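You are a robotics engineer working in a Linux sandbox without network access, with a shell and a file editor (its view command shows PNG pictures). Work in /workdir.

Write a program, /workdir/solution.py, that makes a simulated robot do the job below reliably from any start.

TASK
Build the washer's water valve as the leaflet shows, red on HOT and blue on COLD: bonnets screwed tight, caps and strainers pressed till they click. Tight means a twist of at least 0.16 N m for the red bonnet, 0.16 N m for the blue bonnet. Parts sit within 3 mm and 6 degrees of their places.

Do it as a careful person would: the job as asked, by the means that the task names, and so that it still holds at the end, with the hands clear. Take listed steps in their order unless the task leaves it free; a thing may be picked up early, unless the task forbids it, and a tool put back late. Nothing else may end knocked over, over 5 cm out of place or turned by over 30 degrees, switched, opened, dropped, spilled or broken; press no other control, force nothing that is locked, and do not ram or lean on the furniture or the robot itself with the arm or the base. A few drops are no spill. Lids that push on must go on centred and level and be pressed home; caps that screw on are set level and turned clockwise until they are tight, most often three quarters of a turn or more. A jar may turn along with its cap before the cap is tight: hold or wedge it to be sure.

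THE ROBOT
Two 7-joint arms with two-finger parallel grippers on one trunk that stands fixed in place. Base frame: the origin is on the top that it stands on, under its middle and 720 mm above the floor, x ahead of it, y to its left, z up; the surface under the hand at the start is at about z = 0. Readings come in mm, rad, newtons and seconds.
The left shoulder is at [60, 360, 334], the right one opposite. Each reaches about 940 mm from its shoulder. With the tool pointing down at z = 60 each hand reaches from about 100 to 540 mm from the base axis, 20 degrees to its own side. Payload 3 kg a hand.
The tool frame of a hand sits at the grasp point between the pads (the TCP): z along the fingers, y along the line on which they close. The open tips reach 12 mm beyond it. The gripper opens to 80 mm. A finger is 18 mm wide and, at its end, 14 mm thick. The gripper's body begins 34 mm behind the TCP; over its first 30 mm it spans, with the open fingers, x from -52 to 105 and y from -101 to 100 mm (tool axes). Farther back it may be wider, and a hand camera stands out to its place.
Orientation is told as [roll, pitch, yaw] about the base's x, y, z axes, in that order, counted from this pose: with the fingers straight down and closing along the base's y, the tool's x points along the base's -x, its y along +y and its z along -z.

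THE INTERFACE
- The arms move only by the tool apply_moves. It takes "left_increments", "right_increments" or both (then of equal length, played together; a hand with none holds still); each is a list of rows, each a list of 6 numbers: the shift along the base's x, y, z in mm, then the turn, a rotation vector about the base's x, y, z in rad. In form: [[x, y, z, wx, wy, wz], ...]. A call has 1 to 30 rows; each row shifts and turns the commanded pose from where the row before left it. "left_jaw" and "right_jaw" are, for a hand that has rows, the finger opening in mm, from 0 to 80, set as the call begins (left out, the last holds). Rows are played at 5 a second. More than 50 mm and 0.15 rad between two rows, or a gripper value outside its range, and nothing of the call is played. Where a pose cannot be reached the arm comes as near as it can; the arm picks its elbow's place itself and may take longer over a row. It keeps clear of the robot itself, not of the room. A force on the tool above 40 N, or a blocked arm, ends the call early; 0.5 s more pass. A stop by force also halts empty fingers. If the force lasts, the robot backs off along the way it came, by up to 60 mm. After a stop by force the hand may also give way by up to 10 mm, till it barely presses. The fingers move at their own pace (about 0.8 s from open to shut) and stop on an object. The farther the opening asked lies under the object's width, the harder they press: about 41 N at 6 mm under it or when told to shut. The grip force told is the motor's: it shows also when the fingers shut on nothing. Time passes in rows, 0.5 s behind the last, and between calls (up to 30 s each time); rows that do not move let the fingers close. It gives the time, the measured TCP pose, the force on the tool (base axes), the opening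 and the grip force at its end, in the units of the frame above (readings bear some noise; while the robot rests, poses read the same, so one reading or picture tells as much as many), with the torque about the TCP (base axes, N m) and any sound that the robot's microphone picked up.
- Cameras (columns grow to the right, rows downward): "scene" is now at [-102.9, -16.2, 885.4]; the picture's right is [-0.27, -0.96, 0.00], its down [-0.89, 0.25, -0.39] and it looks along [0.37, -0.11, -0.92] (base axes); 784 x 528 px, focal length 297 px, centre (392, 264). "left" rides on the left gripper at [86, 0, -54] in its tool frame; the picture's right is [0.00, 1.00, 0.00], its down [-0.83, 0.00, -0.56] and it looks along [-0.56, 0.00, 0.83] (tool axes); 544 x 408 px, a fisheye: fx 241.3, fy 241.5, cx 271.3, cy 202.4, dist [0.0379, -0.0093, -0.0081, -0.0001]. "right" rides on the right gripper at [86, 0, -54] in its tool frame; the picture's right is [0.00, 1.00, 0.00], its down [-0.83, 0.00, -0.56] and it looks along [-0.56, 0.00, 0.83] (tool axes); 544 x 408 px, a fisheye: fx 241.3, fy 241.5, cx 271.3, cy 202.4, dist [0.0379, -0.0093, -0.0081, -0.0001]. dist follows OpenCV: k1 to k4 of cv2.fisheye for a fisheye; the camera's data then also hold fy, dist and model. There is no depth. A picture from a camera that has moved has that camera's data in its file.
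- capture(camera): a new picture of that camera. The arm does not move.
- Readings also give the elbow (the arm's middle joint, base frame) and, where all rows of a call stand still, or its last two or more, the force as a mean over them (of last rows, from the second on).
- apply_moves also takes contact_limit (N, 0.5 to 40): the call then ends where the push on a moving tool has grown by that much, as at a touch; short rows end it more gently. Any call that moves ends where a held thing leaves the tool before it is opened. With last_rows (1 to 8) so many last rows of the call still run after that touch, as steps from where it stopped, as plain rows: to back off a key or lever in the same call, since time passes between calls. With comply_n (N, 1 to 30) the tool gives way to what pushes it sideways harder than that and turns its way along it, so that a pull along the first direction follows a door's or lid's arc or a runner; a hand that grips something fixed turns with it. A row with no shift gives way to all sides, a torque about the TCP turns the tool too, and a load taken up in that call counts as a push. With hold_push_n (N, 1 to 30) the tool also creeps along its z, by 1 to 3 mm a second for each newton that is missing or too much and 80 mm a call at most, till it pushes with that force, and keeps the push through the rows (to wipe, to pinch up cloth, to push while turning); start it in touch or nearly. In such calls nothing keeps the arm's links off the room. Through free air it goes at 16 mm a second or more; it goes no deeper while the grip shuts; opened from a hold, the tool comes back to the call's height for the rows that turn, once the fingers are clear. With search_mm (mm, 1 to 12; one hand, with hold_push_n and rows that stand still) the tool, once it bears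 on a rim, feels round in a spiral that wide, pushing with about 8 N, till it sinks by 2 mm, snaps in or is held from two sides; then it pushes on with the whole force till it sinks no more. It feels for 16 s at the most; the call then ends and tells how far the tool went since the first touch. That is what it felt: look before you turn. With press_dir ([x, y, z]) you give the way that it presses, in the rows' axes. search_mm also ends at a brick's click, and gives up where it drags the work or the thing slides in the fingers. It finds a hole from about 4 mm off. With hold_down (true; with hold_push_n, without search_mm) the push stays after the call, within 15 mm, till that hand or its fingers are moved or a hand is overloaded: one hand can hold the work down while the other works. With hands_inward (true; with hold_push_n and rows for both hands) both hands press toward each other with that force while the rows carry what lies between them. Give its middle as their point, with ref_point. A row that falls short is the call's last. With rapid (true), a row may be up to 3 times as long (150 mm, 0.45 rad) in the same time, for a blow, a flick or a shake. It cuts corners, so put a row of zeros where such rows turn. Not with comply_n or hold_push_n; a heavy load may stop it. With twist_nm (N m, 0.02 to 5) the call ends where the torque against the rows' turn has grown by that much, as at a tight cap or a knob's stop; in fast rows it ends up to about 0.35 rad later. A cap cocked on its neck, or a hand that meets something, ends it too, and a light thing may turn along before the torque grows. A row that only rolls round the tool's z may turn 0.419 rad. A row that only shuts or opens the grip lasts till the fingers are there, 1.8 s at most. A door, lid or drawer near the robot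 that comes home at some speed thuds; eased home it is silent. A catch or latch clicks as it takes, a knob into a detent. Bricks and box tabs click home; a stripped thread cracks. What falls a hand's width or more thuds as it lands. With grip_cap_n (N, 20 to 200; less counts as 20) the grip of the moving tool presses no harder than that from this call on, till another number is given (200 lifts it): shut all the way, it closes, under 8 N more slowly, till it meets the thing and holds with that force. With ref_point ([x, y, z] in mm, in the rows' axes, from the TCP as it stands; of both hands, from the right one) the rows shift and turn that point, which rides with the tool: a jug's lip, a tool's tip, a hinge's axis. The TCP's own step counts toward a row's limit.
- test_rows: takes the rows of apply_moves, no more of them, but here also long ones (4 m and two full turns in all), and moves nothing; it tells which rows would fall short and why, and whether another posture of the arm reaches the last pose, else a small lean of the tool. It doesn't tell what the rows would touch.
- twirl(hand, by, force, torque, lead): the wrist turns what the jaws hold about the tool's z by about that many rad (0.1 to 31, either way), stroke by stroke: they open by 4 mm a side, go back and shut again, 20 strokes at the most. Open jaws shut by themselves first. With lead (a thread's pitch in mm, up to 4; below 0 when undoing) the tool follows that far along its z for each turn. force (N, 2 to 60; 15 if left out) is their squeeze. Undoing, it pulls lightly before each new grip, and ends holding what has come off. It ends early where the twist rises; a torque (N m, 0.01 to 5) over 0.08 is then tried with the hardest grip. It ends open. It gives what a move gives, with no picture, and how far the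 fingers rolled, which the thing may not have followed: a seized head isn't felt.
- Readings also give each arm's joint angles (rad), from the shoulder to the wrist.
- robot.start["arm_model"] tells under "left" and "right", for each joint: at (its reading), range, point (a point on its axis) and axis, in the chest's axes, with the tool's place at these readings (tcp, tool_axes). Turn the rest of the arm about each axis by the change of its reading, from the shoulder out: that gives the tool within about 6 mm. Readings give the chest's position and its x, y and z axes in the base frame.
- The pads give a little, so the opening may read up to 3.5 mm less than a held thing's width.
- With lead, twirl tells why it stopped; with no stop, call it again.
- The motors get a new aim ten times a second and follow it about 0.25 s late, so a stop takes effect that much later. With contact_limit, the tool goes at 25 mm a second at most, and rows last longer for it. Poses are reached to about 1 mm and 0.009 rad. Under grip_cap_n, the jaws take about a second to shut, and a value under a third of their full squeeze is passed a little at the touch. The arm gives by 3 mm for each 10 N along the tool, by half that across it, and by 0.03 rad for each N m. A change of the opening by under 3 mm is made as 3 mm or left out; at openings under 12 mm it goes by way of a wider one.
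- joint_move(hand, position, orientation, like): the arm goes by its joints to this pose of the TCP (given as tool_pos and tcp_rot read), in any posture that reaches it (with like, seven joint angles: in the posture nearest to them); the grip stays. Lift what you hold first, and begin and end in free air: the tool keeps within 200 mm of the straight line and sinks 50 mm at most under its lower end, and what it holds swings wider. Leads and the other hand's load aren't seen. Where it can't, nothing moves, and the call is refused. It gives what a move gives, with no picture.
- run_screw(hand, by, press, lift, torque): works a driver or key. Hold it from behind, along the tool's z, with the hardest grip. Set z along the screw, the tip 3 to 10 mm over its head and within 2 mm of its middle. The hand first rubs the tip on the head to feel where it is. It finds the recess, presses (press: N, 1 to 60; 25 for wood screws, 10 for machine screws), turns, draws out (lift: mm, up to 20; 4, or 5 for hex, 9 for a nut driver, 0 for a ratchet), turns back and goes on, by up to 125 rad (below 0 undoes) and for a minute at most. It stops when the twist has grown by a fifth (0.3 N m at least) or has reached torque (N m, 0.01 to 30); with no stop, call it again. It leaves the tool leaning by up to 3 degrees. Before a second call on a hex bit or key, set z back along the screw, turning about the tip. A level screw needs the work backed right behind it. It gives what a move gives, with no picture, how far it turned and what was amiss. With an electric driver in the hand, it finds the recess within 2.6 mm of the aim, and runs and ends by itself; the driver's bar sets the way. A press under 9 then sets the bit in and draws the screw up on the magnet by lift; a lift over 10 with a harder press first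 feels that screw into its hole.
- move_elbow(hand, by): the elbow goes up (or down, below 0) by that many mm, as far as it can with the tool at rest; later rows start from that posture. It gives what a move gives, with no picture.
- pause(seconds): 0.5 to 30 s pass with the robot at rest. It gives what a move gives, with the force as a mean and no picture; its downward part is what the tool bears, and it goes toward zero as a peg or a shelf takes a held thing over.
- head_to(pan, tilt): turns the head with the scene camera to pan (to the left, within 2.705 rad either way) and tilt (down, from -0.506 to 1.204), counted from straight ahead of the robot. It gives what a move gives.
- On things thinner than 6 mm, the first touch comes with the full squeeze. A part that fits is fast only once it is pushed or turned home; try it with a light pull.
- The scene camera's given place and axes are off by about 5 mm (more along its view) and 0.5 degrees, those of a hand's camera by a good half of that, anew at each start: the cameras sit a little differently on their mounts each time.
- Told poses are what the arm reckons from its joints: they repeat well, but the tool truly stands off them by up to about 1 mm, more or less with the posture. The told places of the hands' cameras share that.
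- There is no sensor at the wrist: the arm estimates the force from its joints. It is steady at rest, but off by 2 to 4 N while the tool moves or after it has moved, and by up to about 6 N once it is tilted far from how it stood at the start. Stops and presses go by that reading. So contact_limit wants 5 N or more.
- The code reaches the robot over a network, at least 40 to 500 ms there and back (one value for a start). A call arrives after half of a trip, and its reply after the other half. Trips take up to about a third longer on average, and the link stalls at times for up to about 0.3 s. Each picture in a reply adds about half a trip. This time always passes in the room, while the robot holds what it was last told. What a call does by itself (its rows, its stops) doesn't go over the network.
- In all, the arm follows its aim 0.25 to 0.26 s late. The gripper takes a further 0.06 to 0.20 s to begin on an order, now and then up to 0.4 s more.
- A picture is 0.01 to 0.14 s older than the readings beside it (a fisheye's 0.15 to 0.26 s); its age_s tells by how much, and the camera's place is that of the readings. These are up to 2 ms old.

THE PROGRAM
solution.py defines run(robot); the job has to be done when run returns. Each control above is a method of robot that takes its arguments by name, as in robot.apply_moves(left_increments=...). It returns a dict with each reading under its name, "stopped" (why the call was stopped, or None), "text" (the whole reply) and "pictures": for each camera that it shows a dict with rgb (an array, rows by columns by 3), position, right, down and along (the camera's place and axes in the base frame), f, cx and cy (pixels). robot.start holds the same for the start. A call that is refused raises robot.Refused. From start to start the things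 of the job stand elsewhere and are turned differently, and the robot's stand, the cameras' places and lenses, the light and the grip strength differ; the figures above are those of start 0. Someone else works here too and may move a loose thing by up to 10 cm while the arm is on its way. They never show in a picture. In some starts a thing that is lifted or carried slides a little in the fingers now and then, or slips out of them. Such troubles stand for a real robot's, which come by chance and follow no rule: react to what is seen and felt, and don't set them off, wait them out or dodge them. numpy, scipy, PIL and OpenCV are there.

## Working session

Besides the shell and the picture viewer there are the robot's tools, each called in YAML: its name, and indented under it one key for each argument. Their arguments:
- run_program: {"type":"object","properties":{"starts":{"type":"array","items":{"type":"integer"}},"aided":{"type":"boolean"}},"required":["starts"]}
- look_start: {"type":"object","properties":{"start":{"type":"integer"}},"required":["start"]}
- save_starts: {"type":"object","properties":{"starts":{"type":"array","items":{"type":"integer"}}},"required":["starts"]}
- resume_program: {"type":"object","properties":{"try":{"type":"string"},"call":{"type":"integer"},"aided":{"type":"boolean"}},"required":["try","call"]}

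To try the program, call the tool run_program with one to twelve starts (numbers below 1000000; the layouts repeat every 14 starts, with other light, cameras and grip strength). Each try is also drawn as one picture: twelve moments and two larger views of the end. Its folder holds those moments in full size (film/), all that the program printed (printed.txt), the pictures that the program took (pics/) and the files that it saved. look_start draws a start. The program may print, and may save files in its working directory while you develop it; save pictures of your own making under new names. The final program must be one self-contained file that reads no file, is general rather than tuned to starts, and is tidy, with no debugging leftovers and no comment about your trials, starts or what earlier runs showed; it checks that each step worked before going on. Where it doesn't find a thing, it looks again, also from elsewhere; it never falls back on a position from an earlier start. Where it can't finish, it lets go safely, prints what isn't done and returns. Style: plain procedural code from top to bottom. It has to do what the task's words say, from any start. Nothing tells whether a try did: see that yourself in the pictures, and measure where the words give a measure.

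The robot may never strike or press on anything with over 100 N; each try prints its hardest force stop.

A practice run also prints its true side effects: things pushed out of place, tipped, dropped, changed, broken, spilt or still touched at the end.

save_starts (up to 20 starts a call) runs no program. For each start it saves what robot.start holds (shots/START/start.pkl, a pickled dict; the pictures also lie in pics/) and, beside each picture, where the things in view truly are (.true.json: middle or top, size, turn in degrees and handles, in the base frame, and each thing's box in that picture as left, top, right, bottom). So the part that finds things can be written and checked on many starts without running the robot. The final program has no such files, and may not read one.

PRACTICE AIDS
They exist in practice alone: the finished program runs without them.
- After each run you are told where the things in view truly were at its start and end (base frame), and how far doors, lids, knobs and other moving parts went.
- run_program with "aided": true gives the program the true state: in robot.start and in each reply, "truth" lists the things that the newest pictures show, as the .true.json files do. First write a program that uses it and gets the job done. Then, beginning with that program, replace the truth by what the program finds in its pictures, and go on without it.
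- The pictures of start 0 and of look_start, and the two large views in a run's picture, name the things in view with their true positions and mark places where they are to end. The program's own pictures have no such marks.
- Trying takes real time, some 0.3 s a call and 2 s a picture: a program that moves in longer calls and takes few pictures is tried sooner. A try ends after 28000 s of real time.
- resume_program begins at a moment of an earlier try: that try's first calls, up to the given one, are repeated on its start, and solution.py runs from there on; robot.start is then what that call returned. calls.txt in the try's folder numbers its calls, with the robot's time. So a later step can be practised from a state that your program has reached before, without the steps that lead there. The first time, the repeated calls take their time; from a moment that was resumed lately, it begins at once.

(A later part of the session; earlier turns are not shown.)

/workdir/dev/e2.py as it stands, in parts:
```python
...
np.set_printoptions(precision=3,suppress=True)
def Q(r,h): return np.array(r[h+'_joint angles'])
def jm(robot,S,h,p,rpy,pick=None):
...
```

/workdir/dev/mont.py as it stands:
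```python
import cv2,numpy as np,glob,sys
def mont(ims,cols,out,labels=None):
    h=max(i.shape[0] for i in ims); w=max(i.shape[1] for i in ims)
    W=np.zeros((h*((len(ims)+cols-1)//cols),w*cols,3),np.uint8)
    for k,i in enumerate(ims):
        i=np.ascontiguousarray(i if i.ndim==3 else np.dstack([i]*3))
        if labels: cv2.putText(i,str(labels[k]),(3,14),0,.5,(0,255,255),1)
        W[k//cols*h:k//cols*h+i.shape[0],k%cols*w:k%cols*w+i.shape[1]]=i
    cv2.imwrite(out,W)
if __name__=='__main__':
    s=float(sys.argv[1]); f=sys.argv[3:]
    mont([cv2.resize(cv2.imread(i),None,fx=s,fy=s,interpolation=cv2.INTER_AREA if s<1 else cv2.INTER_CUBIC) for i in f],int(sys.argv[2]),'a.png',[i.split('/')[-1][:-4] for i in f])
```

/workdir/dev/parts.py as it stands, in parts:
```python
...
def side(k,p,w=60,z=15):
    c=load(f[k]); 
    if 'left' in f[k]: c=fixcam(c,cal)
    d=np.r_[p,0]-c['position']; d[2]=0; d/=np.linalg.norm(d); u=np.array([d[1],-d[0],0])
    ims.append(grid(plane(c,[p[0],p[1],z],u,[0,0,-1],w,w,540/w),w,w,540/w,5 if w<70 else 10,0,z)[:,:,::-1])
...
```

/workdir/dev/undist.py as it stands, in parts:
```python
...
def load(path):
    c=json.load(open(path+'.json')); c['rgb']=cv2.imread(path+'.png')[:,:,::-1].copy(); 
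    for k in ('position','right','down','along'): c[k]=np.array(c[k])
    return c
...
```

View /workdir/a.png

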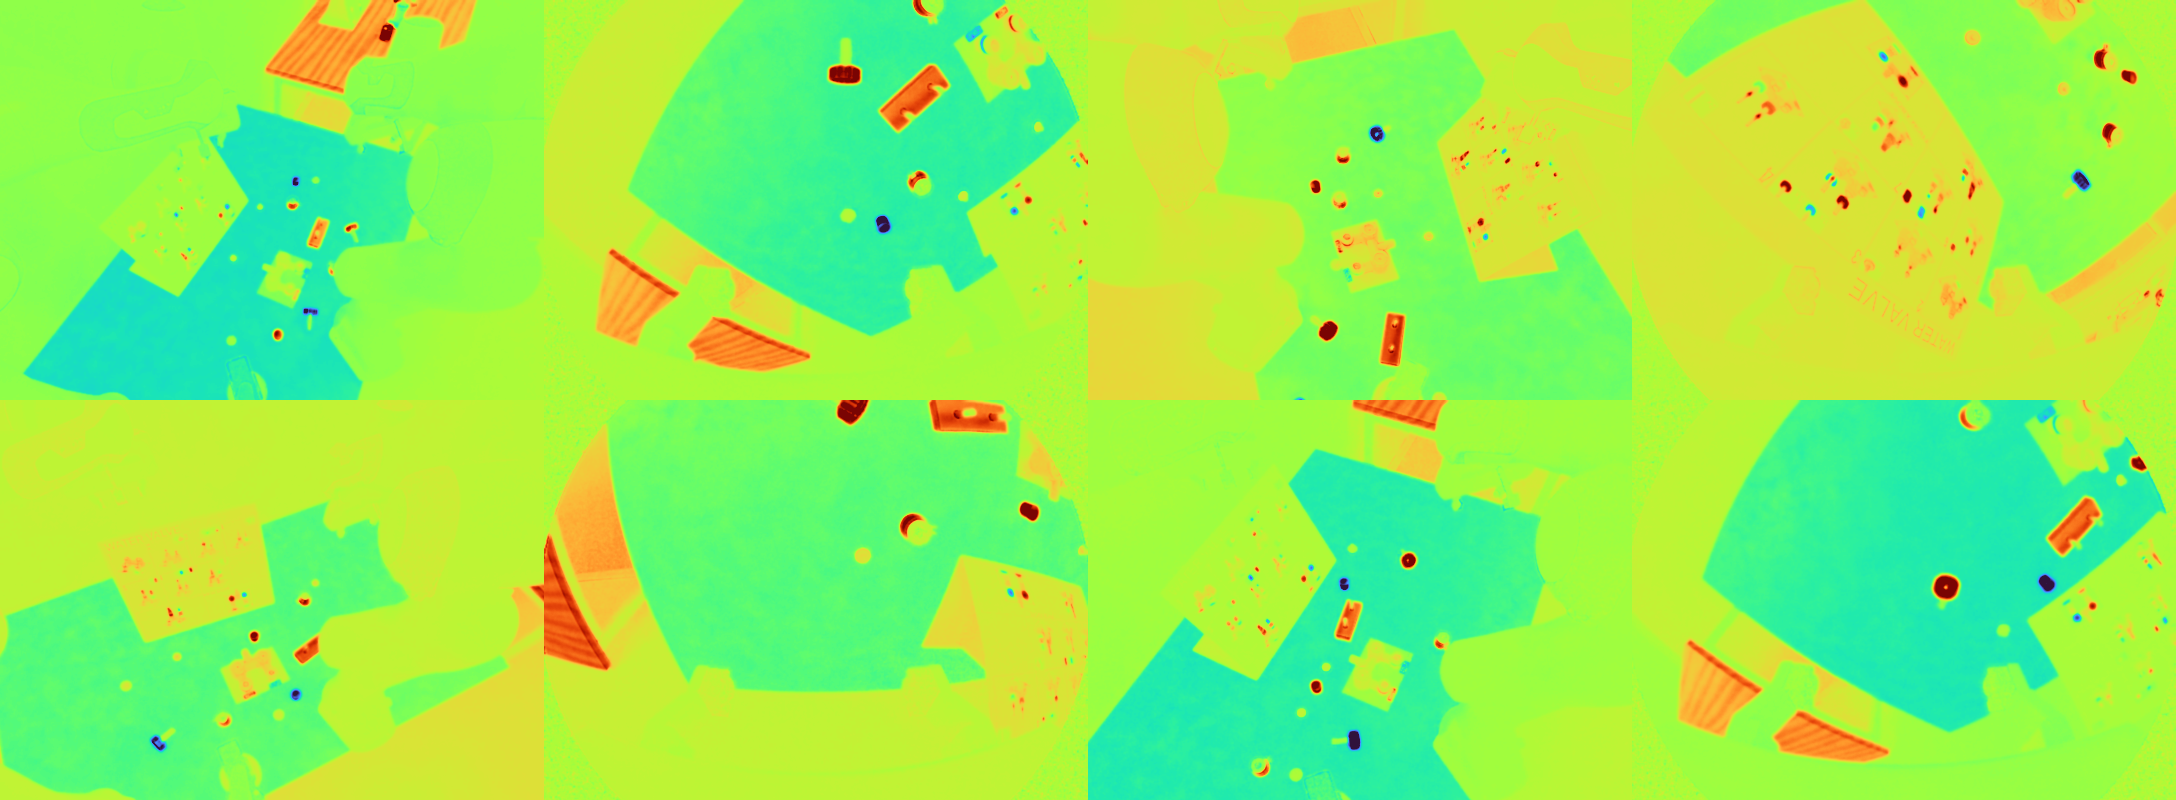

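```bash
mkdir -p /workdir/src; cd /workdir; cat > src/10_head.py <<'EOF'
"""Builds the washer's water valve in the leaflet's order:
diaphragms, bonnets, plungers, coils, caps, strainers.

Lengths are in mm, angles in rad. A pose is a 4 x 4 matrix in the base frame.
"""
import cv2
import numpy as np
from scipy.spatial.transform import Rotation

UP = np.array([0.0, 0.0, 1.0])
HANDS = ("left", "right")
S = {}  # all that is known about the robot and the room during a run


class Trouble(Exception):
    """A step did not work."""


# ---------------------------------------------------------------- poses

def pose(position=(0, 0, 0), turn=(0, 0, 0)):
    """The pose with this position and rotation vector."""
    T = np.eye(4)
    T[:3, :3] = cv2.Rodrigues(np.array(turn, float))[0]
    T[:3, 3] = position
    return T


def apply(T, points):
    return np.asarray(points, float) @ T[:3, :3].T + T[:3, 3]


def shifted(T, by):
    return pose(by) @ T


def unit(v):
    return v / np.maximum(np.linalg.norm(v, axis=-1, keepdims=True), 1e-9)


def turn_between(A, B):
    return Rotation.from_matrix(B[:3, :3] @ A[:3, :3].T).as_rotvec()


def heading(T):
    """The pose's turn about the vertical, told by its level y axis."""
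    return np.arctan2(-T[0, 1], T[1, 1])


def tool_pose(position, yaw, lean=0.0):
    """The fingers point down; a positive lean raises the camera's side."""
    return pose(position, yaw * UP) @ pose(turn=(0, np.pi - lean, 0))


EOF
cat > src/20_shapes.py <<'EOF'
# ---------------------------------------------------------------- shapes

def drum(radius, z0, z1, colour, x=0.0, y=0.0):
    return pose((x, y, (z0 + z1) / 2)), np.array([radius, radius, (z1 - z0) / 2]), True, colour


def block(x0, x1, y0, y1, z0, z1, colour):
    low, high = np.array([x0, y0, z0], float), np.array([x1, y1, z1], float)
    return pose((low + high) / 2), (high - low) / 2, False, colour


def placed(T, shape):
    return [(T @ piece[0],) + piece[1:] for piece in shape]


# Each part stands on the origin of its own frame; the coil's terminals point along y.
SHAPES = {
    "diaphragm": [drum(13, 0, 5, "black"), drum(8.5, 5, 7, "cream"), drum(4, 7, 18, "cream")],
    "red bonnet": [drum(21, 0, 17.5, "red"), drum(7.5, 17.5, 60, "steel")],
    "blue bonnet": [drum(21, 0, 17.5, "blue"), drum(7.5, 17.5, 60, "steel")],
    "plunger": [drum(5, 0, 52, "steel")],
    "coil": [drum(18, 0, 6, "black"), drum(18, 6, 28, "yellow"), drum(18, 28, 34, "black"),
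             block(-7.5, 7.5, 16, 24, 17, 29, "black"), block(-4.4, -3.6, 24, 31, 20, 26, "brass"),
             block(3.6, 4.4, 24, 31, 20, 26, "brass")],
    "red cap": [drum(13, 0, 26, "red")],
    "blue cap": [drum(13, 0, 26, "blue")],
    "strainer": [drum(9.5, 0, 12, "gauze"), drum(12.5, 12, 15, "white"), drum(5, 15, 28, "white")],
    "holder": [block(-55, 55, -20, 20, 0, 22, "wood")],
}
HOLDER_HOLES = [(-28, 0, 6), (28, 0, 6)]

# The valve's frame lies on the table midway between the seats, with y toward the outlet.
SEAT_X = {"red": -40.0, "blue": 40.0}
INLET_Y = -56.0
SHAPES["valve"] = [block(-85, 85, -85, 35, 0, 3, "plate"),
                   block(-22, 22, -11, 11, 12, 35, "body"), block(-7, 7, 0, 57, 17, 31, "body")]
for _colour, _x in SEAT_X.items():
    SHAPES["valve"] += [
        drum(20, 3, 43.9, "body", _x), drum(3.75, 43.9, 44, "black", _x),
        block(_x - 10, _x + 10, INLET_Y, 0, 8, 28, "body"),
        drum(13.7, 3, 40.9, "body", _x, INLET_Y), drum(10.2, 40.9, 41, "bore", _x, INLET_Y),
        drum(14.3, 24, 28, _colour, _x, INLET_Y),
        block(_x - 18, _x + 18, -83.5, -72.5, 3, 3.1, _colour)]

TABLE_SIZE = np.array([1400.0, 850.0])
# The leaflet leans back along its y, against a narrower stand.
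LEAFLET = np.array([(x * s, y, z) for s in (-1, 1) for x, y, z in
                    ((210, -96, 0), (210, 39, 265), (160, 96, 0))], float)


EOF
cat > src/30_kin.py <<'EOF'
# ---------------------------------------------------------------- the arms' kinematics

SIDE = {"left": 1, "right": -1}
LINKS = [(0, 334, 0), (0, 0, -1), (0, 316, 1), (82.5, 0, 1), (-82.5, 384, -1), (0, 0, 1), (88, 0, 1)]
TOOL_LENGTH = 207.0
JOINT_ZERO = np.array([0, 0, 0, 0, 0, np.pi, 0])
JOINT_LOW = np.array([-2.862, -1.728, -2.862, 0.105, -2.862, -0.576, -3.648])
JOINT_HIGH = np.array([2.862, 1.728, 2.862, 3.037, 2.862, 3.124, 2.077])


def other(hand):
    return "left" if hand == "right" else "right"


def joint_signs(hand):
    s = -SIDE[hand]
    return np.array([s, 1, s, -1, s, -1, s])


def link_poses(hand, joints):
    """For each row of joint angles: the poses of the base, the seven links and the tool."""
    angles = np.atleast_2d(joints) * joint_signs(hand) + JOINT_ZERO
    out = np.empty((len(angles), 9, 4, 4))
    out[:, 0] = pose((60, 360 * SIDE[hand], 0))
    for k, (a, d, twist) in enumerate(LINKS):
        spin = np.tile(np.eye(4), (len(angles), 1, 1))
        spin[:, 0, 0] = spin[:, 1, 1] = np.cos(angles[:, k])
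        spin[:, 1, 0] = np.sin(angles[:, k])
        spin[:, 0, 1] = -spin[:, 1, 0]
        spin[:, 2, 3] = d
        out[:, k + 1] = out[:, k] @ pose((a, 0, 0), (twist * np.pi / 2, 0, 0)) @ spin
    out[:, 8] = out[:, 7] @ pose((0, 0, TOOL_LENGTH), np.pi * UP)
    return out


def postures(hand, T, step=0.06):
    """The joint angles that put the tool at T, over the whole range of the last joint."""
    signs = joint_signs(hand)
    t7 = np.arange(JOINT_LOW[6], JOINT_HIGH[6], step) * signs[6]
    x6 = np.sin(t7)[:, None] * T[:3, 1] - np.cos(t7)[:, None] * T[:3, 0]
    y6 = -T[:3, 2]
    z6 = np.cross(x6, y6)
    wrist = T[:3, 3] + TOOL_LENGTH * y6 - 88 * x6 - (60, 360 * SIDE[hand], 334)
    upper, lower = np.hypot(316, 82.5), np.hypot(384, 82.5)
    found = []
    with np.errstate(invalid="ignore", divide="ignore"):
        bend = np.arccos((upper ** 2 + lower ** 2 - (wrist ** 2).sum(1)) / (2 * upper * lower))
        t4 = np.arctan2(316, 82.5) + np.arctan2(384, 82.5) + bend - 2 * np.pi
        c4, s4 = np.cos(t4)[:, None], np.sin(t4)[:, None]
        along, across = 384 + 316 * c4 - 82.5 * s4, 316 * s4 + 82.5 * c4 - 82.5
        wx, wy = (wrist * x6).sum(1), wrist @ y6
        rise = np.arcsin(along[:, 0] / np.hypot(wx, wy))
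        for t6 in (rise - np.arctan2(wy, wx), np.pi - rise - np.arctan2(wy, wx)):
            c6, s6 = np.cos(t6)[:, None], np.sin(t6)[:, None]
            x5, z5 = c6 * x6 - s6 * y6, s6 * x6 + c6 * y6
            x4 = (wrist - along * z5) / across
            t5 = np.arctan2((x4 * z6).sum(1), (x4 * x5).sum(1))
            x3, y3, z3 = c4 * x4 - s4 * z5, np.cross(z5, x4), s4 * x4 + c4 * z5
            for flip in (1, -1):
                t1, t2 = np.arctan2(flip * z3[:, 1], flip * z3[:, 0]), flip * np.arccos(z3[:, 2])
                z2 = np.stack([-np.sin(t1), np.cos(t1), 0 * t1], 1)
                t3 = np.arctan2((z2 * x3).sum(1), (z2 * y3).sum(1))
                q = (np.stack([t1, t2, t3, t4, t5, t6, t7], 1) - JOINT_ZERO) * signs
                q = (q - JOINT_LOW) % (2 * np.pi) + JOINT_LOW
                found.append(q[(q < JOINT_HIGH).all(1)])
    return np.concatenate(found)


def joint_room(joints):
    """How far each posture is from the nearest end of a joint."""
    return np.minimum(joints - JOINT_LOW, JOINT_HIGH - joints).min(-1)


def follow(hand, joints, goal, steps):
    """The postures that straight rows to the pose goal lead through, from each given posture."""
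    q = np.atleast_2d(joints)
    way = []
    for k in list(range(steps, 0, -1)) + [1]:
        F = link_poses(hand, q)
        tool, axes = F[:, 8], F[:, 1:8, :3, 2] * joint_signs(hand)[:, None]
        levers = np.cross(axes, tool[:, None, :3, 3] - F[:, 1:8, :3, 3]) / 1000
        J = np.concatenate([levers, axes], 2)
        turn = Rotation.from_matrix(goal[:3, :3] @ tool[:, :3, :3].transpose(0, 2, 1)).as_rotvec()
        error = np.concatenate([(goal[:3, 3] - tool[:, :3, 3]) / 1000, turn], 1) / k
        gram = J.transpose(0, 2, 1) @ J + 1e-5 * np.eye(6)
        q = q + (J @ np.linalg.solve(gram, error[..., None]))[..., 0]
        way.append(q)
    return np.stack(way, 1)


# ---------------------------------------------------------------- the robot's bulk, as balls

ARM_BALLS = np.array([  # link, centre in the link's frame, radius
    (0, 0, 0, 30, 80), (0, 0, 0, 100, 68), (0, -85, 30, 25, 70), (0, -85, -30, 25, 70),
    (1, 0, 0, -170, 60), (1, 0, -15, -115, 60), (1, 0, -45, -60, 58), (1, 0, -30, 0, 62), (1, 0, -75, 0, 58),
    (2, 0, 0, 30, 62), (2, 0, 0, 75, 58), (2, 0, -60, 45, 58), (2, 0, -120, 15, 60), (2, 0, -170, 0, 60),
    (3, 0, 0, -105, 60), (3, 25, 10, -60, 60), (3, 55, 35, -30, 55), (3, 82, 60, 0, 55), (3, 82, 20, 0, 58),
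    (4, 0, 0, 20, 58), (4, 0, 0, 60, 55), (4, -30, 30, 35, 55), (4, -60, 60, 10, 60), (4, -82, 100, 0, 60),
    (5, 0, 0, -225, 60), (5, 0, 30, -185, 58), (5, 0, 65, -140, 40), (5, 0, 80, -95, 38),
    (5, 0, 85, -55, 42), (5, 0, 80, 0, 52), (5, 0, 45, 0, 52),
    (6, 0, 0, 10, 53), (6, 45, 0, 10, 52), (6, 88, 38, 0, 48), (6, 88, -10, 0, 52),
    (7, 0, 0, 72, 50), (7, 0, 58, 82, 30), (7, 0, -58, 82, 30), (7, 0, 88, 90, 15), (7, 0, -88, 90, 15)], float)
HAND_BALLS = np.array(  # in the tool's frame: the palm, the box behind it, the camera and its stalk
    [(x, y, -44, 11) for x in (-11, 11) for y in np.linspace(-91, 91, 15)]
    + [(0, y, z, r) for z, r in ((-62, 25), (-84, 27)) for y in np.linspace(-78, 78, 8)]
    + [(x, y, z, 10) for x in (-30, -45) for y in (-11, 11) for z in (-52, -72)]
    + [(95, -5, -65, 20), (95, 5, -65, 20), (72, 0, -75, 10), (56, 0, -82, 10), (38, 0, -89, 12)], float)
POST_BALLS = np.array(
    [(0, 0, 20, 52), (0, 0, 60, 42)] + [(x, y, 92, 22) for x in (-70, -40, -10, 20, 48) for y in (-14, 14)]
    + [(-0.15 * (z - 110), 0, z, 24) for z in range(120, 800, 25)] + [(-120, 0, 900, 120)], float)


def hand_balls(jaw):
    finger = [(x, jaw / 2 + y, z, r) for x, y, z, r in
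              ((-3, 7, 5, 7), (3, 7, 5, 7), (-3, 8, -4, 8), (3, 8, -4, 8), (0, 13, -15, 12), (0, 15, -26, 13))]
    return np.concatenate([HAND_BALLS, finger, np.array(finger) * (1, -1, 1, 1)])


def carried(poses, balls):
    """The balls, given in a frame, for each of that frame's poses."""
    centres = balls[:, :3] @ poses[:, :3, :3].transpose(0, 2, 1) + poses[:, None, :3, 3]
    return np.concatenate([centres, np.broadcast_to(balls[:, 3:], centres.shape[:2] + (1,))], 2)


def arm_balls(frames):
    return np.concatenate([carried(frames[:, k], ARM_BALLS[ARM_BALLS[:, 0] == k, 1:]) for k in range(8)], 1)


def standing_balls(hand):
    """The balls of an arm and its hand as it stands now."""
    frames = link_poses(hand, S["joints"][hand])
    return np.concatenate([arm_balls(frames)[0], carried(frames[:, 8], hand_balls(S["jaw"][hand]))[0]])


EOF
cat > src/50_camera.py <<'EOF'
# ---------------------------------------------------------------- cameras

def camera_pose(picture):
    T = np.eye(4)
    axes = np.stack([picture["right"], picture["down"], picture["along"]], 1)
    T[:3, :3] = Rotation.from_matrix(axes).as_matrix()
    T[:3, 3] = picture["position"]
    return T


def lens_factor(view, angle):
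    return np.polyval(np.r_[view["dist"][::-1], 1], angle ** 2)


def project(view, points):
    x, y, z = np.moveaxis((np.asarray(points, float) - view["pose"][:3, 3]) @ view["pose"][:3, :3], -1, 0)
    if view["dist"] is None:
        scale = 1 / np.maximum(z, 1.0)
    else:
        r = np.hypot(x, y) + 1e-9
        angle = np.arctan2(r, z)
        scale = angle * lens_factor(view, np.minimum(angle, 1.3)) / r
    return np.stack([x * scale, y * scale], -1) * view["focal"] + view["centre"]


def rays(view, pixels):
    flat = (np.asarray(pixels, float) - view["centre"]) / view["focal"]
    ahead = np.ones_like(flat[..., :1])
    if view["dist"] is not None:
        r = angle = np.linalg.norm(flat, axis=-1, keepdims=True) + 1e-9
        for _ in range(6):
            angle = r / lens_factor(view, np.minimum(angle, 1.3))
        flat, ahead = flat / r * np.sin(angle), np.cos(angle)
    return unit(np.concatenate([flat, ahead], -1)) @ view["pose"][:3, :3].T


def on_level(view, pixels, z=0.0):
    """Where the pixels' rays meet the height z."""
    eye, d = view["pose"][:3, 3], rays(view, pixels)
    return eye + d * (z - eye[2]) / np.minimum(d[..., 2:], -1e-3)


def sample(image, pixels, how=cv2.INTER_LINEAR):
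    """The image's values at an array of pixels; zero outside it."""
    at = np.asarray(pixels, np.float32)
    grid = at if at.ndim == 3 else at.reshape(1, -1, 2)
    return cv2.remap(image, grid, None, how).reshape(at.shape[:-1] + image.shape[2:])


def make_view(camera, picture):
    """A picture with its corrected camera pose and its colours counted from the table's."""
    rgb = cv2.GaussianBlur(picture["rgb"].astype(np.float32), (0, 0), 0.7)
    fisheye = picture.get("model") == "fisheye"
    view = {"camera": camera, "rgb": rgb, "told": camera_pose(picture),
            "dist": np.array(picture["dist"]) if fisheye else None,
            "focal": np.array([picture["f"], picture.get("fy", picture["f"])]),
            "centre": np.array([picture["cx"], picture["cy"]])}
    view["pose"] = view["told"] @ S["mount"].get(camera, np.eye(4))
    view["pixels"] = np.dstack(np.meshgrid(np.arange(rgb.shape[1]), np.arange(rgb.shape[0]))).astype(float)
    view["lit"] = np.linalg.norm(view["pixels"] - view["centre"], axis=2) < (262 if fisheye else 1e4)
    r, g, b = np.moveaxis(np.log(rgb + 10), 2, 0)
    light, warmth, green = (r + g + b) / 3, r - b, g - (r + b) / 2
    usable = view["lit"] & (light > 3.8) & (warmth > -0.62)
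    table = usable & (warmth < np.percentile(warmth[usable], 3) + 0.08)
    warmth, green = warmth - np.median(warmth[table]), green - np.median(green[table])
    view["table"] = usable & (np.abs(warmth) < 0.1)
    weight = view["table"].astype(np.float32)
    around = ((cv2.blur(light * weight, (41, 41)) + 0.01 * np.median(light[table]))
              / (cv2.blur(weight, (41, 41)) + 0.01))
    view["colour"] = np.dstack([light - around, warmth, green]).astype(np.float32)
    return view


def cast(shape, eye, directions):
    """For each ray: the distance to the shape and the number of the piece that it meets, or -1."""
    depth = np.full(directions.shape[:-1], np.inf)
    piece = np.full(directions.shape[:-1], -1)
    for k, (T, half, is_round, _) in enumerate(shape):
        o, d = (eye - T[:3, 3]) @ T[:3, :3], directions @ T[:3, :3] + 1e-12
        middle, spread = -o / d, half / np.abs(d)
        near, far = middle - spread, middle + spread
        if is_round:
            a, b = d[..., 0] ** 2 + d[..., 1] ** 2, d[..., :2] @ o[:2]
            square = b * b - a * (o[:2] @ o[:2] - half[0] ** 2)
            root = np.sqrt(np.maximum(square, 0))
            near = np.maximum(near[..., 2], (-b - root) / a)
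            far = np.minimum(far[..., 2], (-b + root) / a)
        else:
            near, far = near.max(-1), far.min(-1)
        hit = (near < far) & (near > 0) & (near < depth)
        depth[hit], piece[hit] = near[hit], k
    return depth, piece


def draw_balls(view, mask, balls, spare):
    """Marks the pixels that the balls cover."""
    seen = balls[:, :3] - view["pose"][:3, 3]
    distance = np.linalg.norm(seen, axis=1)
    for towards, far, radius in zip(unit(seen), distance, balls[:, 3] + spare):
        if far > 1.3 * radius and towards @ view["pose"][:3, 2] > -0.1:
            u = unit(np.cross(towards, (0.3, 0.5, 0.8)))
            ring = np.cos(RING)[:, None] * u + np.sin(RING)[:, None] * np.cross(towards, u)
            points = view["pose"][:3, 3] + towards * np.sqrt(far ** 2 - radius ** 2) + ring * radius
            draw_hull(view, mask, points)


def draw_hull(view, mask, points):
    pixels = np.clip(project(view, points), -3000, 3000).round().astype(np.int32)
    cv2.fillConvexPoly(mask, cv2.convexHull(pixels), 1)


RING = np.arange(12) * np.pi / 6


def robot_mask(view):
    mask = np.zeros(view["rgb"].shape[:2], np.uint8)
    draw_balls(view, mask, POST_BALLS[:-1], 2)
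    for hand in HANDS:
        balls = standing_balls(hand)
        if hand == view["camera"]:
            draw_balls(view, mask, balls[:13], 4)
            draw_balls(view, mask, balls[len(ARM_BALLS):], 1)
        else:
            draw_balls(view, mask, balls, 8)
    return (mask > 0) | ~view["lit"]


EOF
cat > dev/common.py <<'EOF'
import sys,glob,json,pickle,time,os
sys.path.insert(0,'/workdir/dev')
from mont import mont
exec(''.join(open(f).read() for f in sorted(glob.glob('/workdir/src/*.py'))))
np.set_printoptions(precision=2,suppress=True,linewidth=170)
def start(s):
    d=pickle.load(open(f'/workdir/shots/{s}/start.pkl','rb'))
    S.clear(); S.update(joints={h:np.array(d[h+'_joint angles']) for h in HANDS},jaw={h:80. for h in HANDS},mount={},things=[],built=[],load={h:None for h in HANDS})
    return d
def truth(s):
    seen={}
    for c in ['scene','left','right']:
        for t in json.load(open(f'/workdir/shots/{s}/pics/000_{c}.true.json'))['things']: seen[(t['name'],tuple(t['centre']))]=t
    return list(seen.values())
NAMES={'black diaphragm':'diaphragm','steel plunger':'plunger','solenoid coil':'coil','red coil cap':'red cap','blue coil cap':'blue cap','inlet strainer':'strainer','plunger holder':'holder'}
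def true_pose(t):
    k=NAMES.get(t['name'],t['name'])
    T=pose(t['centre'],np.radians(t['yaw'])*UP)@pose(turn=(0,np.radians(t['tilt']),0))@pose((0,-6.5 if k=='coil' else 0,-t['size'][2]/2))
    return k,T
def loadpic(path):
    path=path.replace('.png','')
    c=json.load(open(path+'.json')); c['rgb']=cv2.imread(path+'.png')[:,:,::-1].copy(); return c
def bgr(v): return np.ascontiguousarray(v['rgb'][:,:,::-1].clip(0,255).astype(np.uint8))
def outline(im,m,col=(0,255,255)):
    cs,_=cv2.findContours(m.astype(np.uint8),cv2.RETR_LIST,cv2.CHAIN_APPROX_NONE); cv2.drawContours(im,cs,-1,col,1)
EOF
python3 - <<'EOF'
exec(open('/workdir/dev/common.py').read())
ims=[]
for s,c in ((0,'scene'),(6,'scene'),(12,'scene'),(3,'right')):
    d=start(s); t=time.time(); v=make_view(c,d['pictures'][c]); m=robot_mask(v); print(time.time()-t)
    im=bgr(v); outline(im,m)
    lm=np.zeros(m.shape,np.uint8)
    for t in truth(s):
        k,T=true_pose(t)
        if k=='leaflet': draw_hull(v,lm,apply(T,LEAFLET))
    outline(im,lm,(255,0,255)); outline(im,cv2.morphologyEx(v['table'].astype(np.uint8),cv2.MORPH_OPEN,np.ones((3,3))),(0,0,255))
    ims.append(im)
mont(ims,2,'a.png')
EOF
```

```text
0.1525585651397705
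0.11649179458618164
0.09160208702087402
0.061429738998413086
```

View /workdir/a.png

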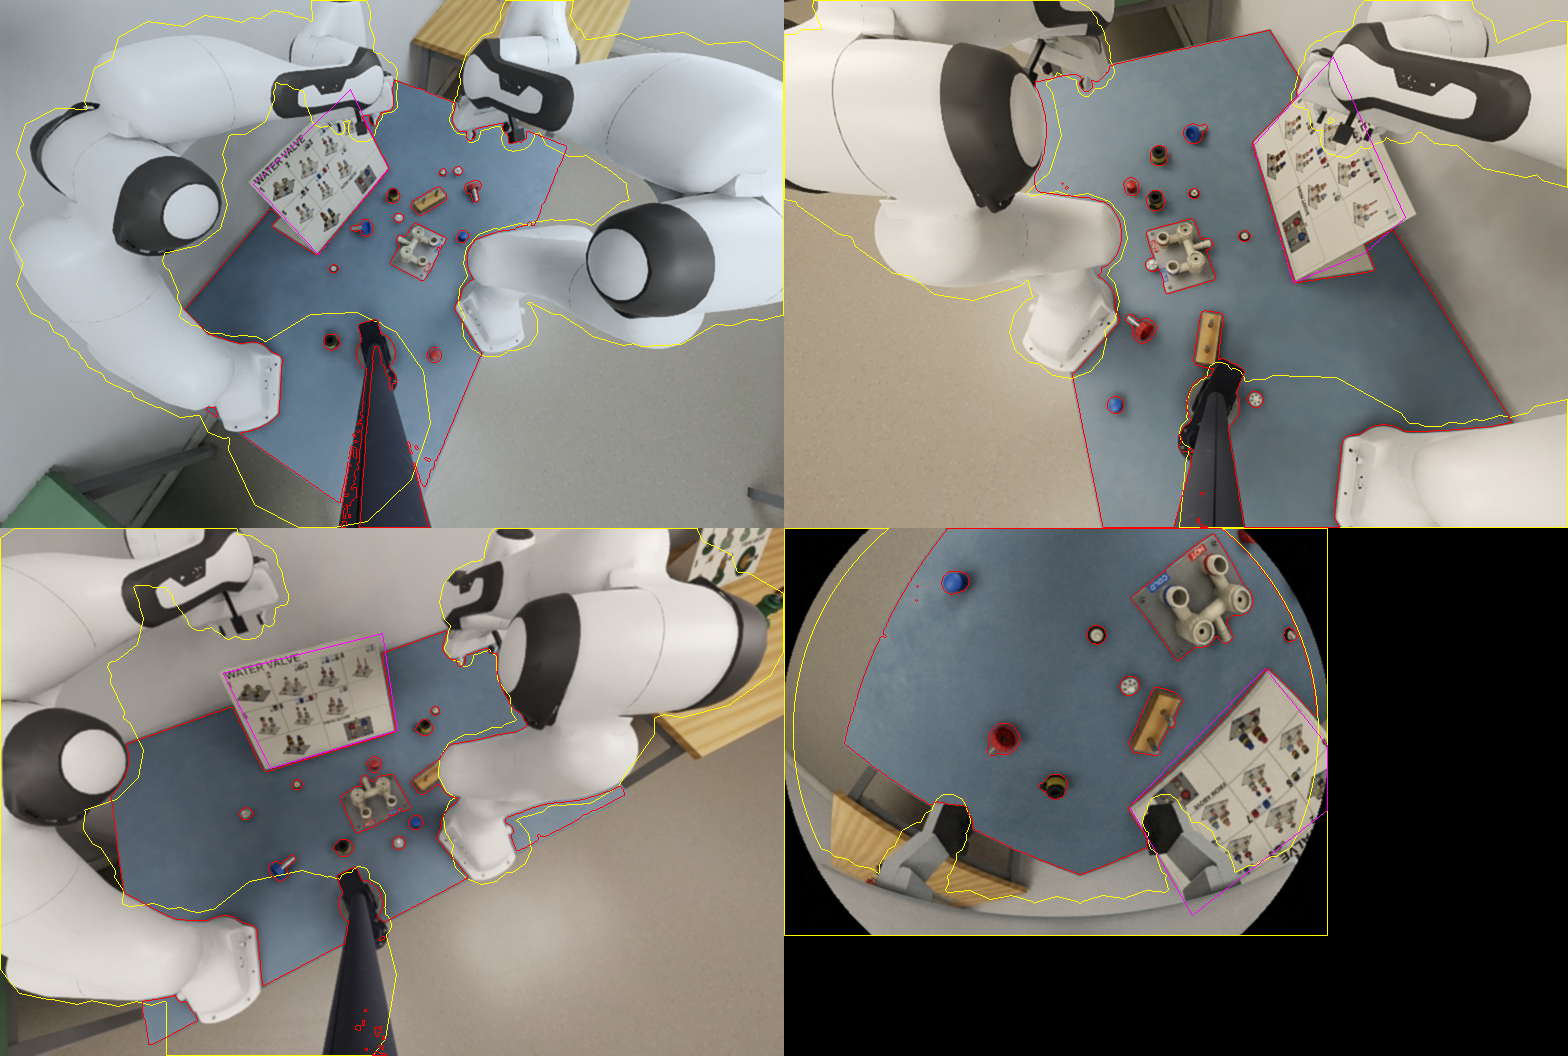

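```bash
cd /workdir; python3 - <<'EOF'
import re
s=open('src/30_kin.py').read()
s=s.replace('''def arm_balls(frames):
    return np.concatenate([carried(frames[:, k], ARM_BALLS[ARM_BALLS[:, 0] == k, 1:]) for k in range(8)], 1)
''','''def arm_balls(hand, frames):
    """The left arm is the mirror image of the right one."""
    balls = []
    for k in range(8):
        link = ARM_BALLS[ARM_BALLS[:, 0] == k, 1:]
        link[:, 2 if k in (2, 4, 6) else 1] *= -SIDE[hand]
        balls.append(carried(frames[:, k], link))
    return np.concatenate(balls, 1)
''').replace("arm_balls(frames)[0]","arm_balls(hand, frames)[0]").replace("(-0.15 * (z - 110), 0, z, 24) for z in range(120, 800, 25)","(13 - 0.22 * z, 0, z, 22) for z in range(120, 760, 22)")
open('src/30_kin.py','w').write(s)
s=open('src/20_shapes.py').read()
s=s.replace("(210, 39, 265)","(210, 55, 265)")
open('src/20_shapes.py','w').write(s)
exec(open('/workdir/dev/common.py').read())
from undist import grid
ims=[]
for s,c in ((0,'scene'),(6,'scene')):
    d=start(s); v=make_view(c,d['pictures'][c]); m=robot_mask(v)
    im=bgr(v); outline(im,m); ims.append(im)
mont(ims,2,'a.png'); ims=[]
for s,c in ((0,'scene'),(6,'scene'),(3,'scene'),(9,'scene')):
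    d=start(s); v=make_view(c,d['pictures'][c])
    T=[true_pose(t)[1] for t in truth(s) if t['name']=='leaflet'][0]
    a,b=np.meshgrid(np.arange(-350,350.,1.8),-np.arange(-250,250.,1.8))
    ims.append(grid(sample(bgr(v),project(v,apply(T,np.dstack([a,b,0*a])))),700,500,1/1.8,50))
mont(ims,4,'b.png')
a=cv2.imread('a.png');b=cv2.imread('b.png');cv2.imwrite('a.png',np.vstack([a[:,:b.shape[1]],b]))
EOF
```

```text
(no output)
```

View /workdir/a.png

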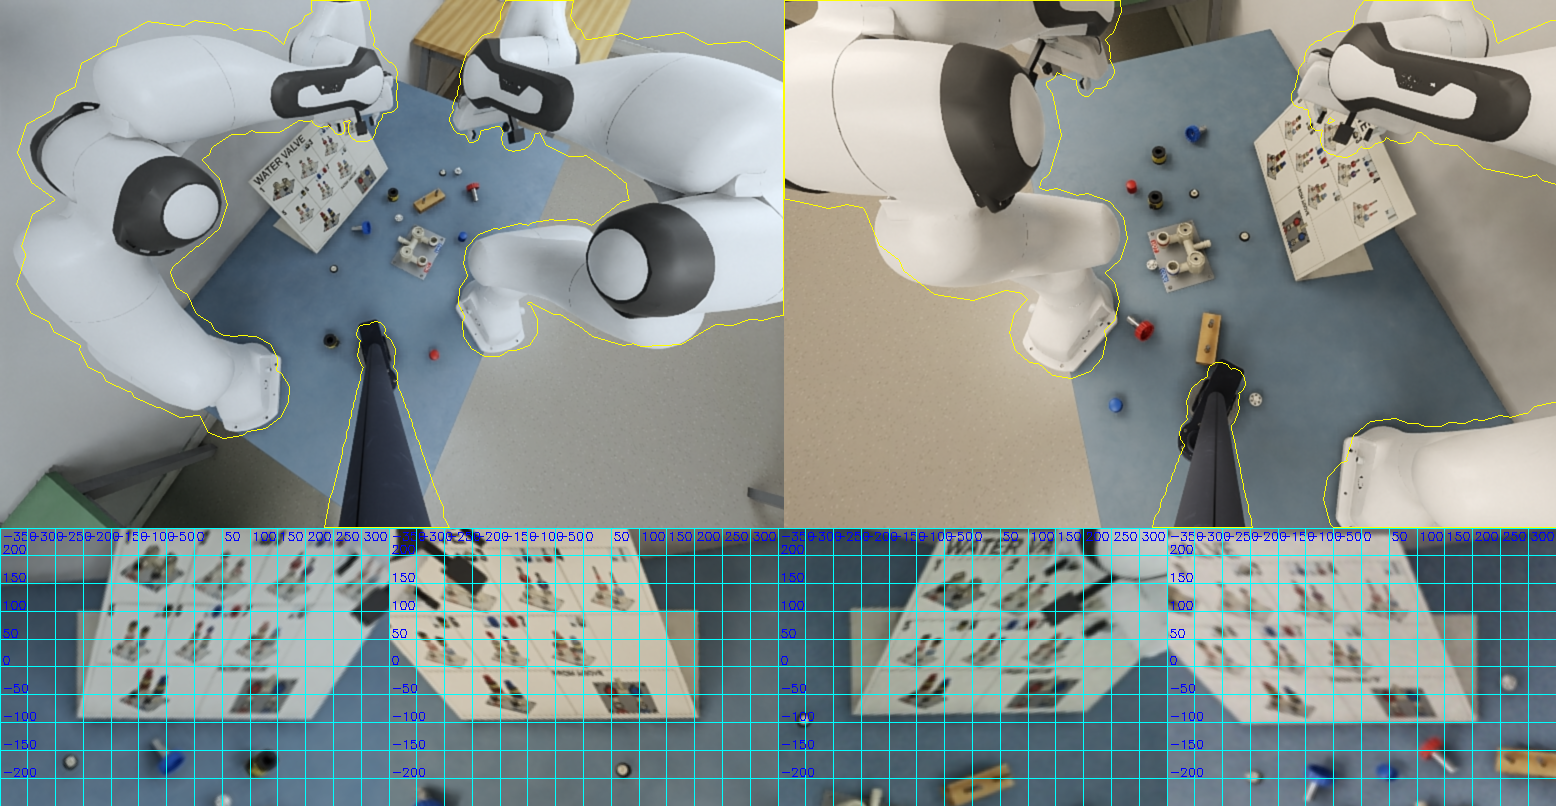

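```bash
cd /workdir; ls; ls src dev runs; cat src/10_head.py src/20_shapes.py
```

```text
a.png
b.png
c.png
dev
m0.png
m1.png
pics
runs
shots
solution.py
src
start0
dev:
common.py
e1.py
e2.py
fitvalve.py
kin.py
kin0.py
mont.py
parts.py
undist.py

runs:
002_start0
003_start6
004_start12
005_start12
005_start26

src:
10_head.py
20_shapes.py
30_kin.py
50_camera.py
"""Builds the washer's water valve in the leaflet's order:
diaphragms, bonnets, plungers, coils, caps, strainers.

Lengths are in mm, angles in rad. A pose is a 4 x 4 matrix in the base frame.
"""
import cv2
import numpy as np
from scipy.spatial.transform import Rotation

UP = np.array([0.0, 0.0, 1.0])
HANDS = ("left", "right")
S = {}  # all that is known about the robot and the room during a run


class Trouble(Exception):
    """A step did not work."""


# ---------------------------------------------------------------- poses

def pose(position=(0, 0, 0), turn=(0, 0, 0)):
    """The pose with this position and rotation vector."""
    T = np.eye(4)
    T[:3, :3] = cv2.Rodrigues(np.array(turn, float))[0]
    T[:3, 3] = position
    return T


def apply(T, points):
    return np.asarray(points, float) @ T[:3, :3].T + T[:3, 3]


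def shifted(T, by):
    return pose(by) @ T


def unit(v):
    return v / np.maximum(np.linalg.norm(v, axis=-1, keepdims=True), 1e-9)


def turn_between(A, B):
    return Rotation.from_matrix(B[:3, :3] @ A[:3, :3].T).as_rotvec()


def heading(T):
    """The pose's turn about the vertical, told by its level y axis."""
    return np.arctan2(-T[0, 1], T[1, 1])


def tool_pose(position, yaw, lean=0.0):
    """The fingers point down; a positive lean raises the camera's side."""
    return pose(position, yaw * UP) @ pose(turn=(0, np.pi - lean, 0))


# ---------------------------------------------------------------- shapes

def drum(radius, z0, z1, colour, x=0.0, y=0.0):
    return pose((x, y, (z0 + z1) / 2)), np.array([radius, radius, (z1 - z0) / 2]), True, colour


def block(x0, x1, y0, y1, z0, z1, colour):
    low, high = np.array([x0, y0, z0], float), np.array([x1, y1, z1], float)
    return pose((low + high) / 2), (high - low) / 2, False, colour


def placed(T, shape):
    return [(T @ piece[0],) + piece[1:] for piece in shape]


# Each part stands on the origin of its own frame; the coil's terminals point along y.
SHAPES = {
    "diaphragm": [drum(13, 0, 5, "black"), drum(8.5, 5, 7, "cream"), drum(4, 7, 18, "cream")],
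    "red bonnet": [drum(21, 0, 17.5, "red"), drum(7.5, 17.5, 60, "steel")],
    "blue bonnet": [drum(21, 0, 17.5, "blue"), drum(7.5, 17.5, 60, "steel")],
    "plunger": [drum(5, 0, 52, "steel")],
    "coil": [drum(18, 0, 6, "black"), drum(18, 6, 28, "yellow"), drum(18, 28, 34, "black"),
             block(-7.5, 7.5, 16, 24, 17, 29, "black"), block(-4.4, -3.6, 24, 31, 20, 26, "brass"),
             block(3.6, 4.4, 24, 31, 20, 26, "brass")],
    "red cap": [drum(13, 0, 26, "red")],
    "blue cap": [drum(13, 0, 26, "blue")],
    "strainer": [drum(9.5, 0, 12, "gauze"), drum(12.5, 12, 15, "white"), drum(5, 15, 28, "white")],
    "holder": [block(-55, 55, -20, 20, 0, 22, "wood")],
}
HOLDER_HOLES = [(-28, 0, 6), (28, 0, 6)]

# The valve's frame lies on the table midway between the seats, with y toward the outlet.
SEAT_X = {"red": -40.0, "blue": 40.0}
INLET_Y = -56.0
SHAPES["valve"] = [block(-85, 85, -85, 35, 0, 3, "plate"),
                   block(-22, 22, -11, 11, 12, 35, "body"), block(-7, 7, 0, 57, 17, 31, "body")]
for _colour, _x in SEAT_X.items():
    SHAPES["valve"] += [
        drum(20, 3, 43.9, "body", _x), drum(3.75, 43.9, 44, "black", _x),
        block(_x - 10, _x + 10, INLET_Y, 0, 8, 28, "body"),
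        drum(13.7, 3, 40.9, "body", _x, INLET_Y), drum(10.2, 40.9, 41, "bore", _x, INLET_Y),
        drum(14.3, 24, 28, _colour, _x, INLET_Y),
        block(_x - 18, _x + 18, -83.5, -72.5, 3, 3.1, _colour)]

TABLE_SIZE = np.array([1400.0, 850.0])
# The leaflet leans back along its y, against a narrower stand.
LEAFLET = np.array([(x * s, y, z) for s in (-1, 1) for x, y, z in
                    ((210, -96, 0), (210, 55, 265), (160, 96, 0))], float)
```

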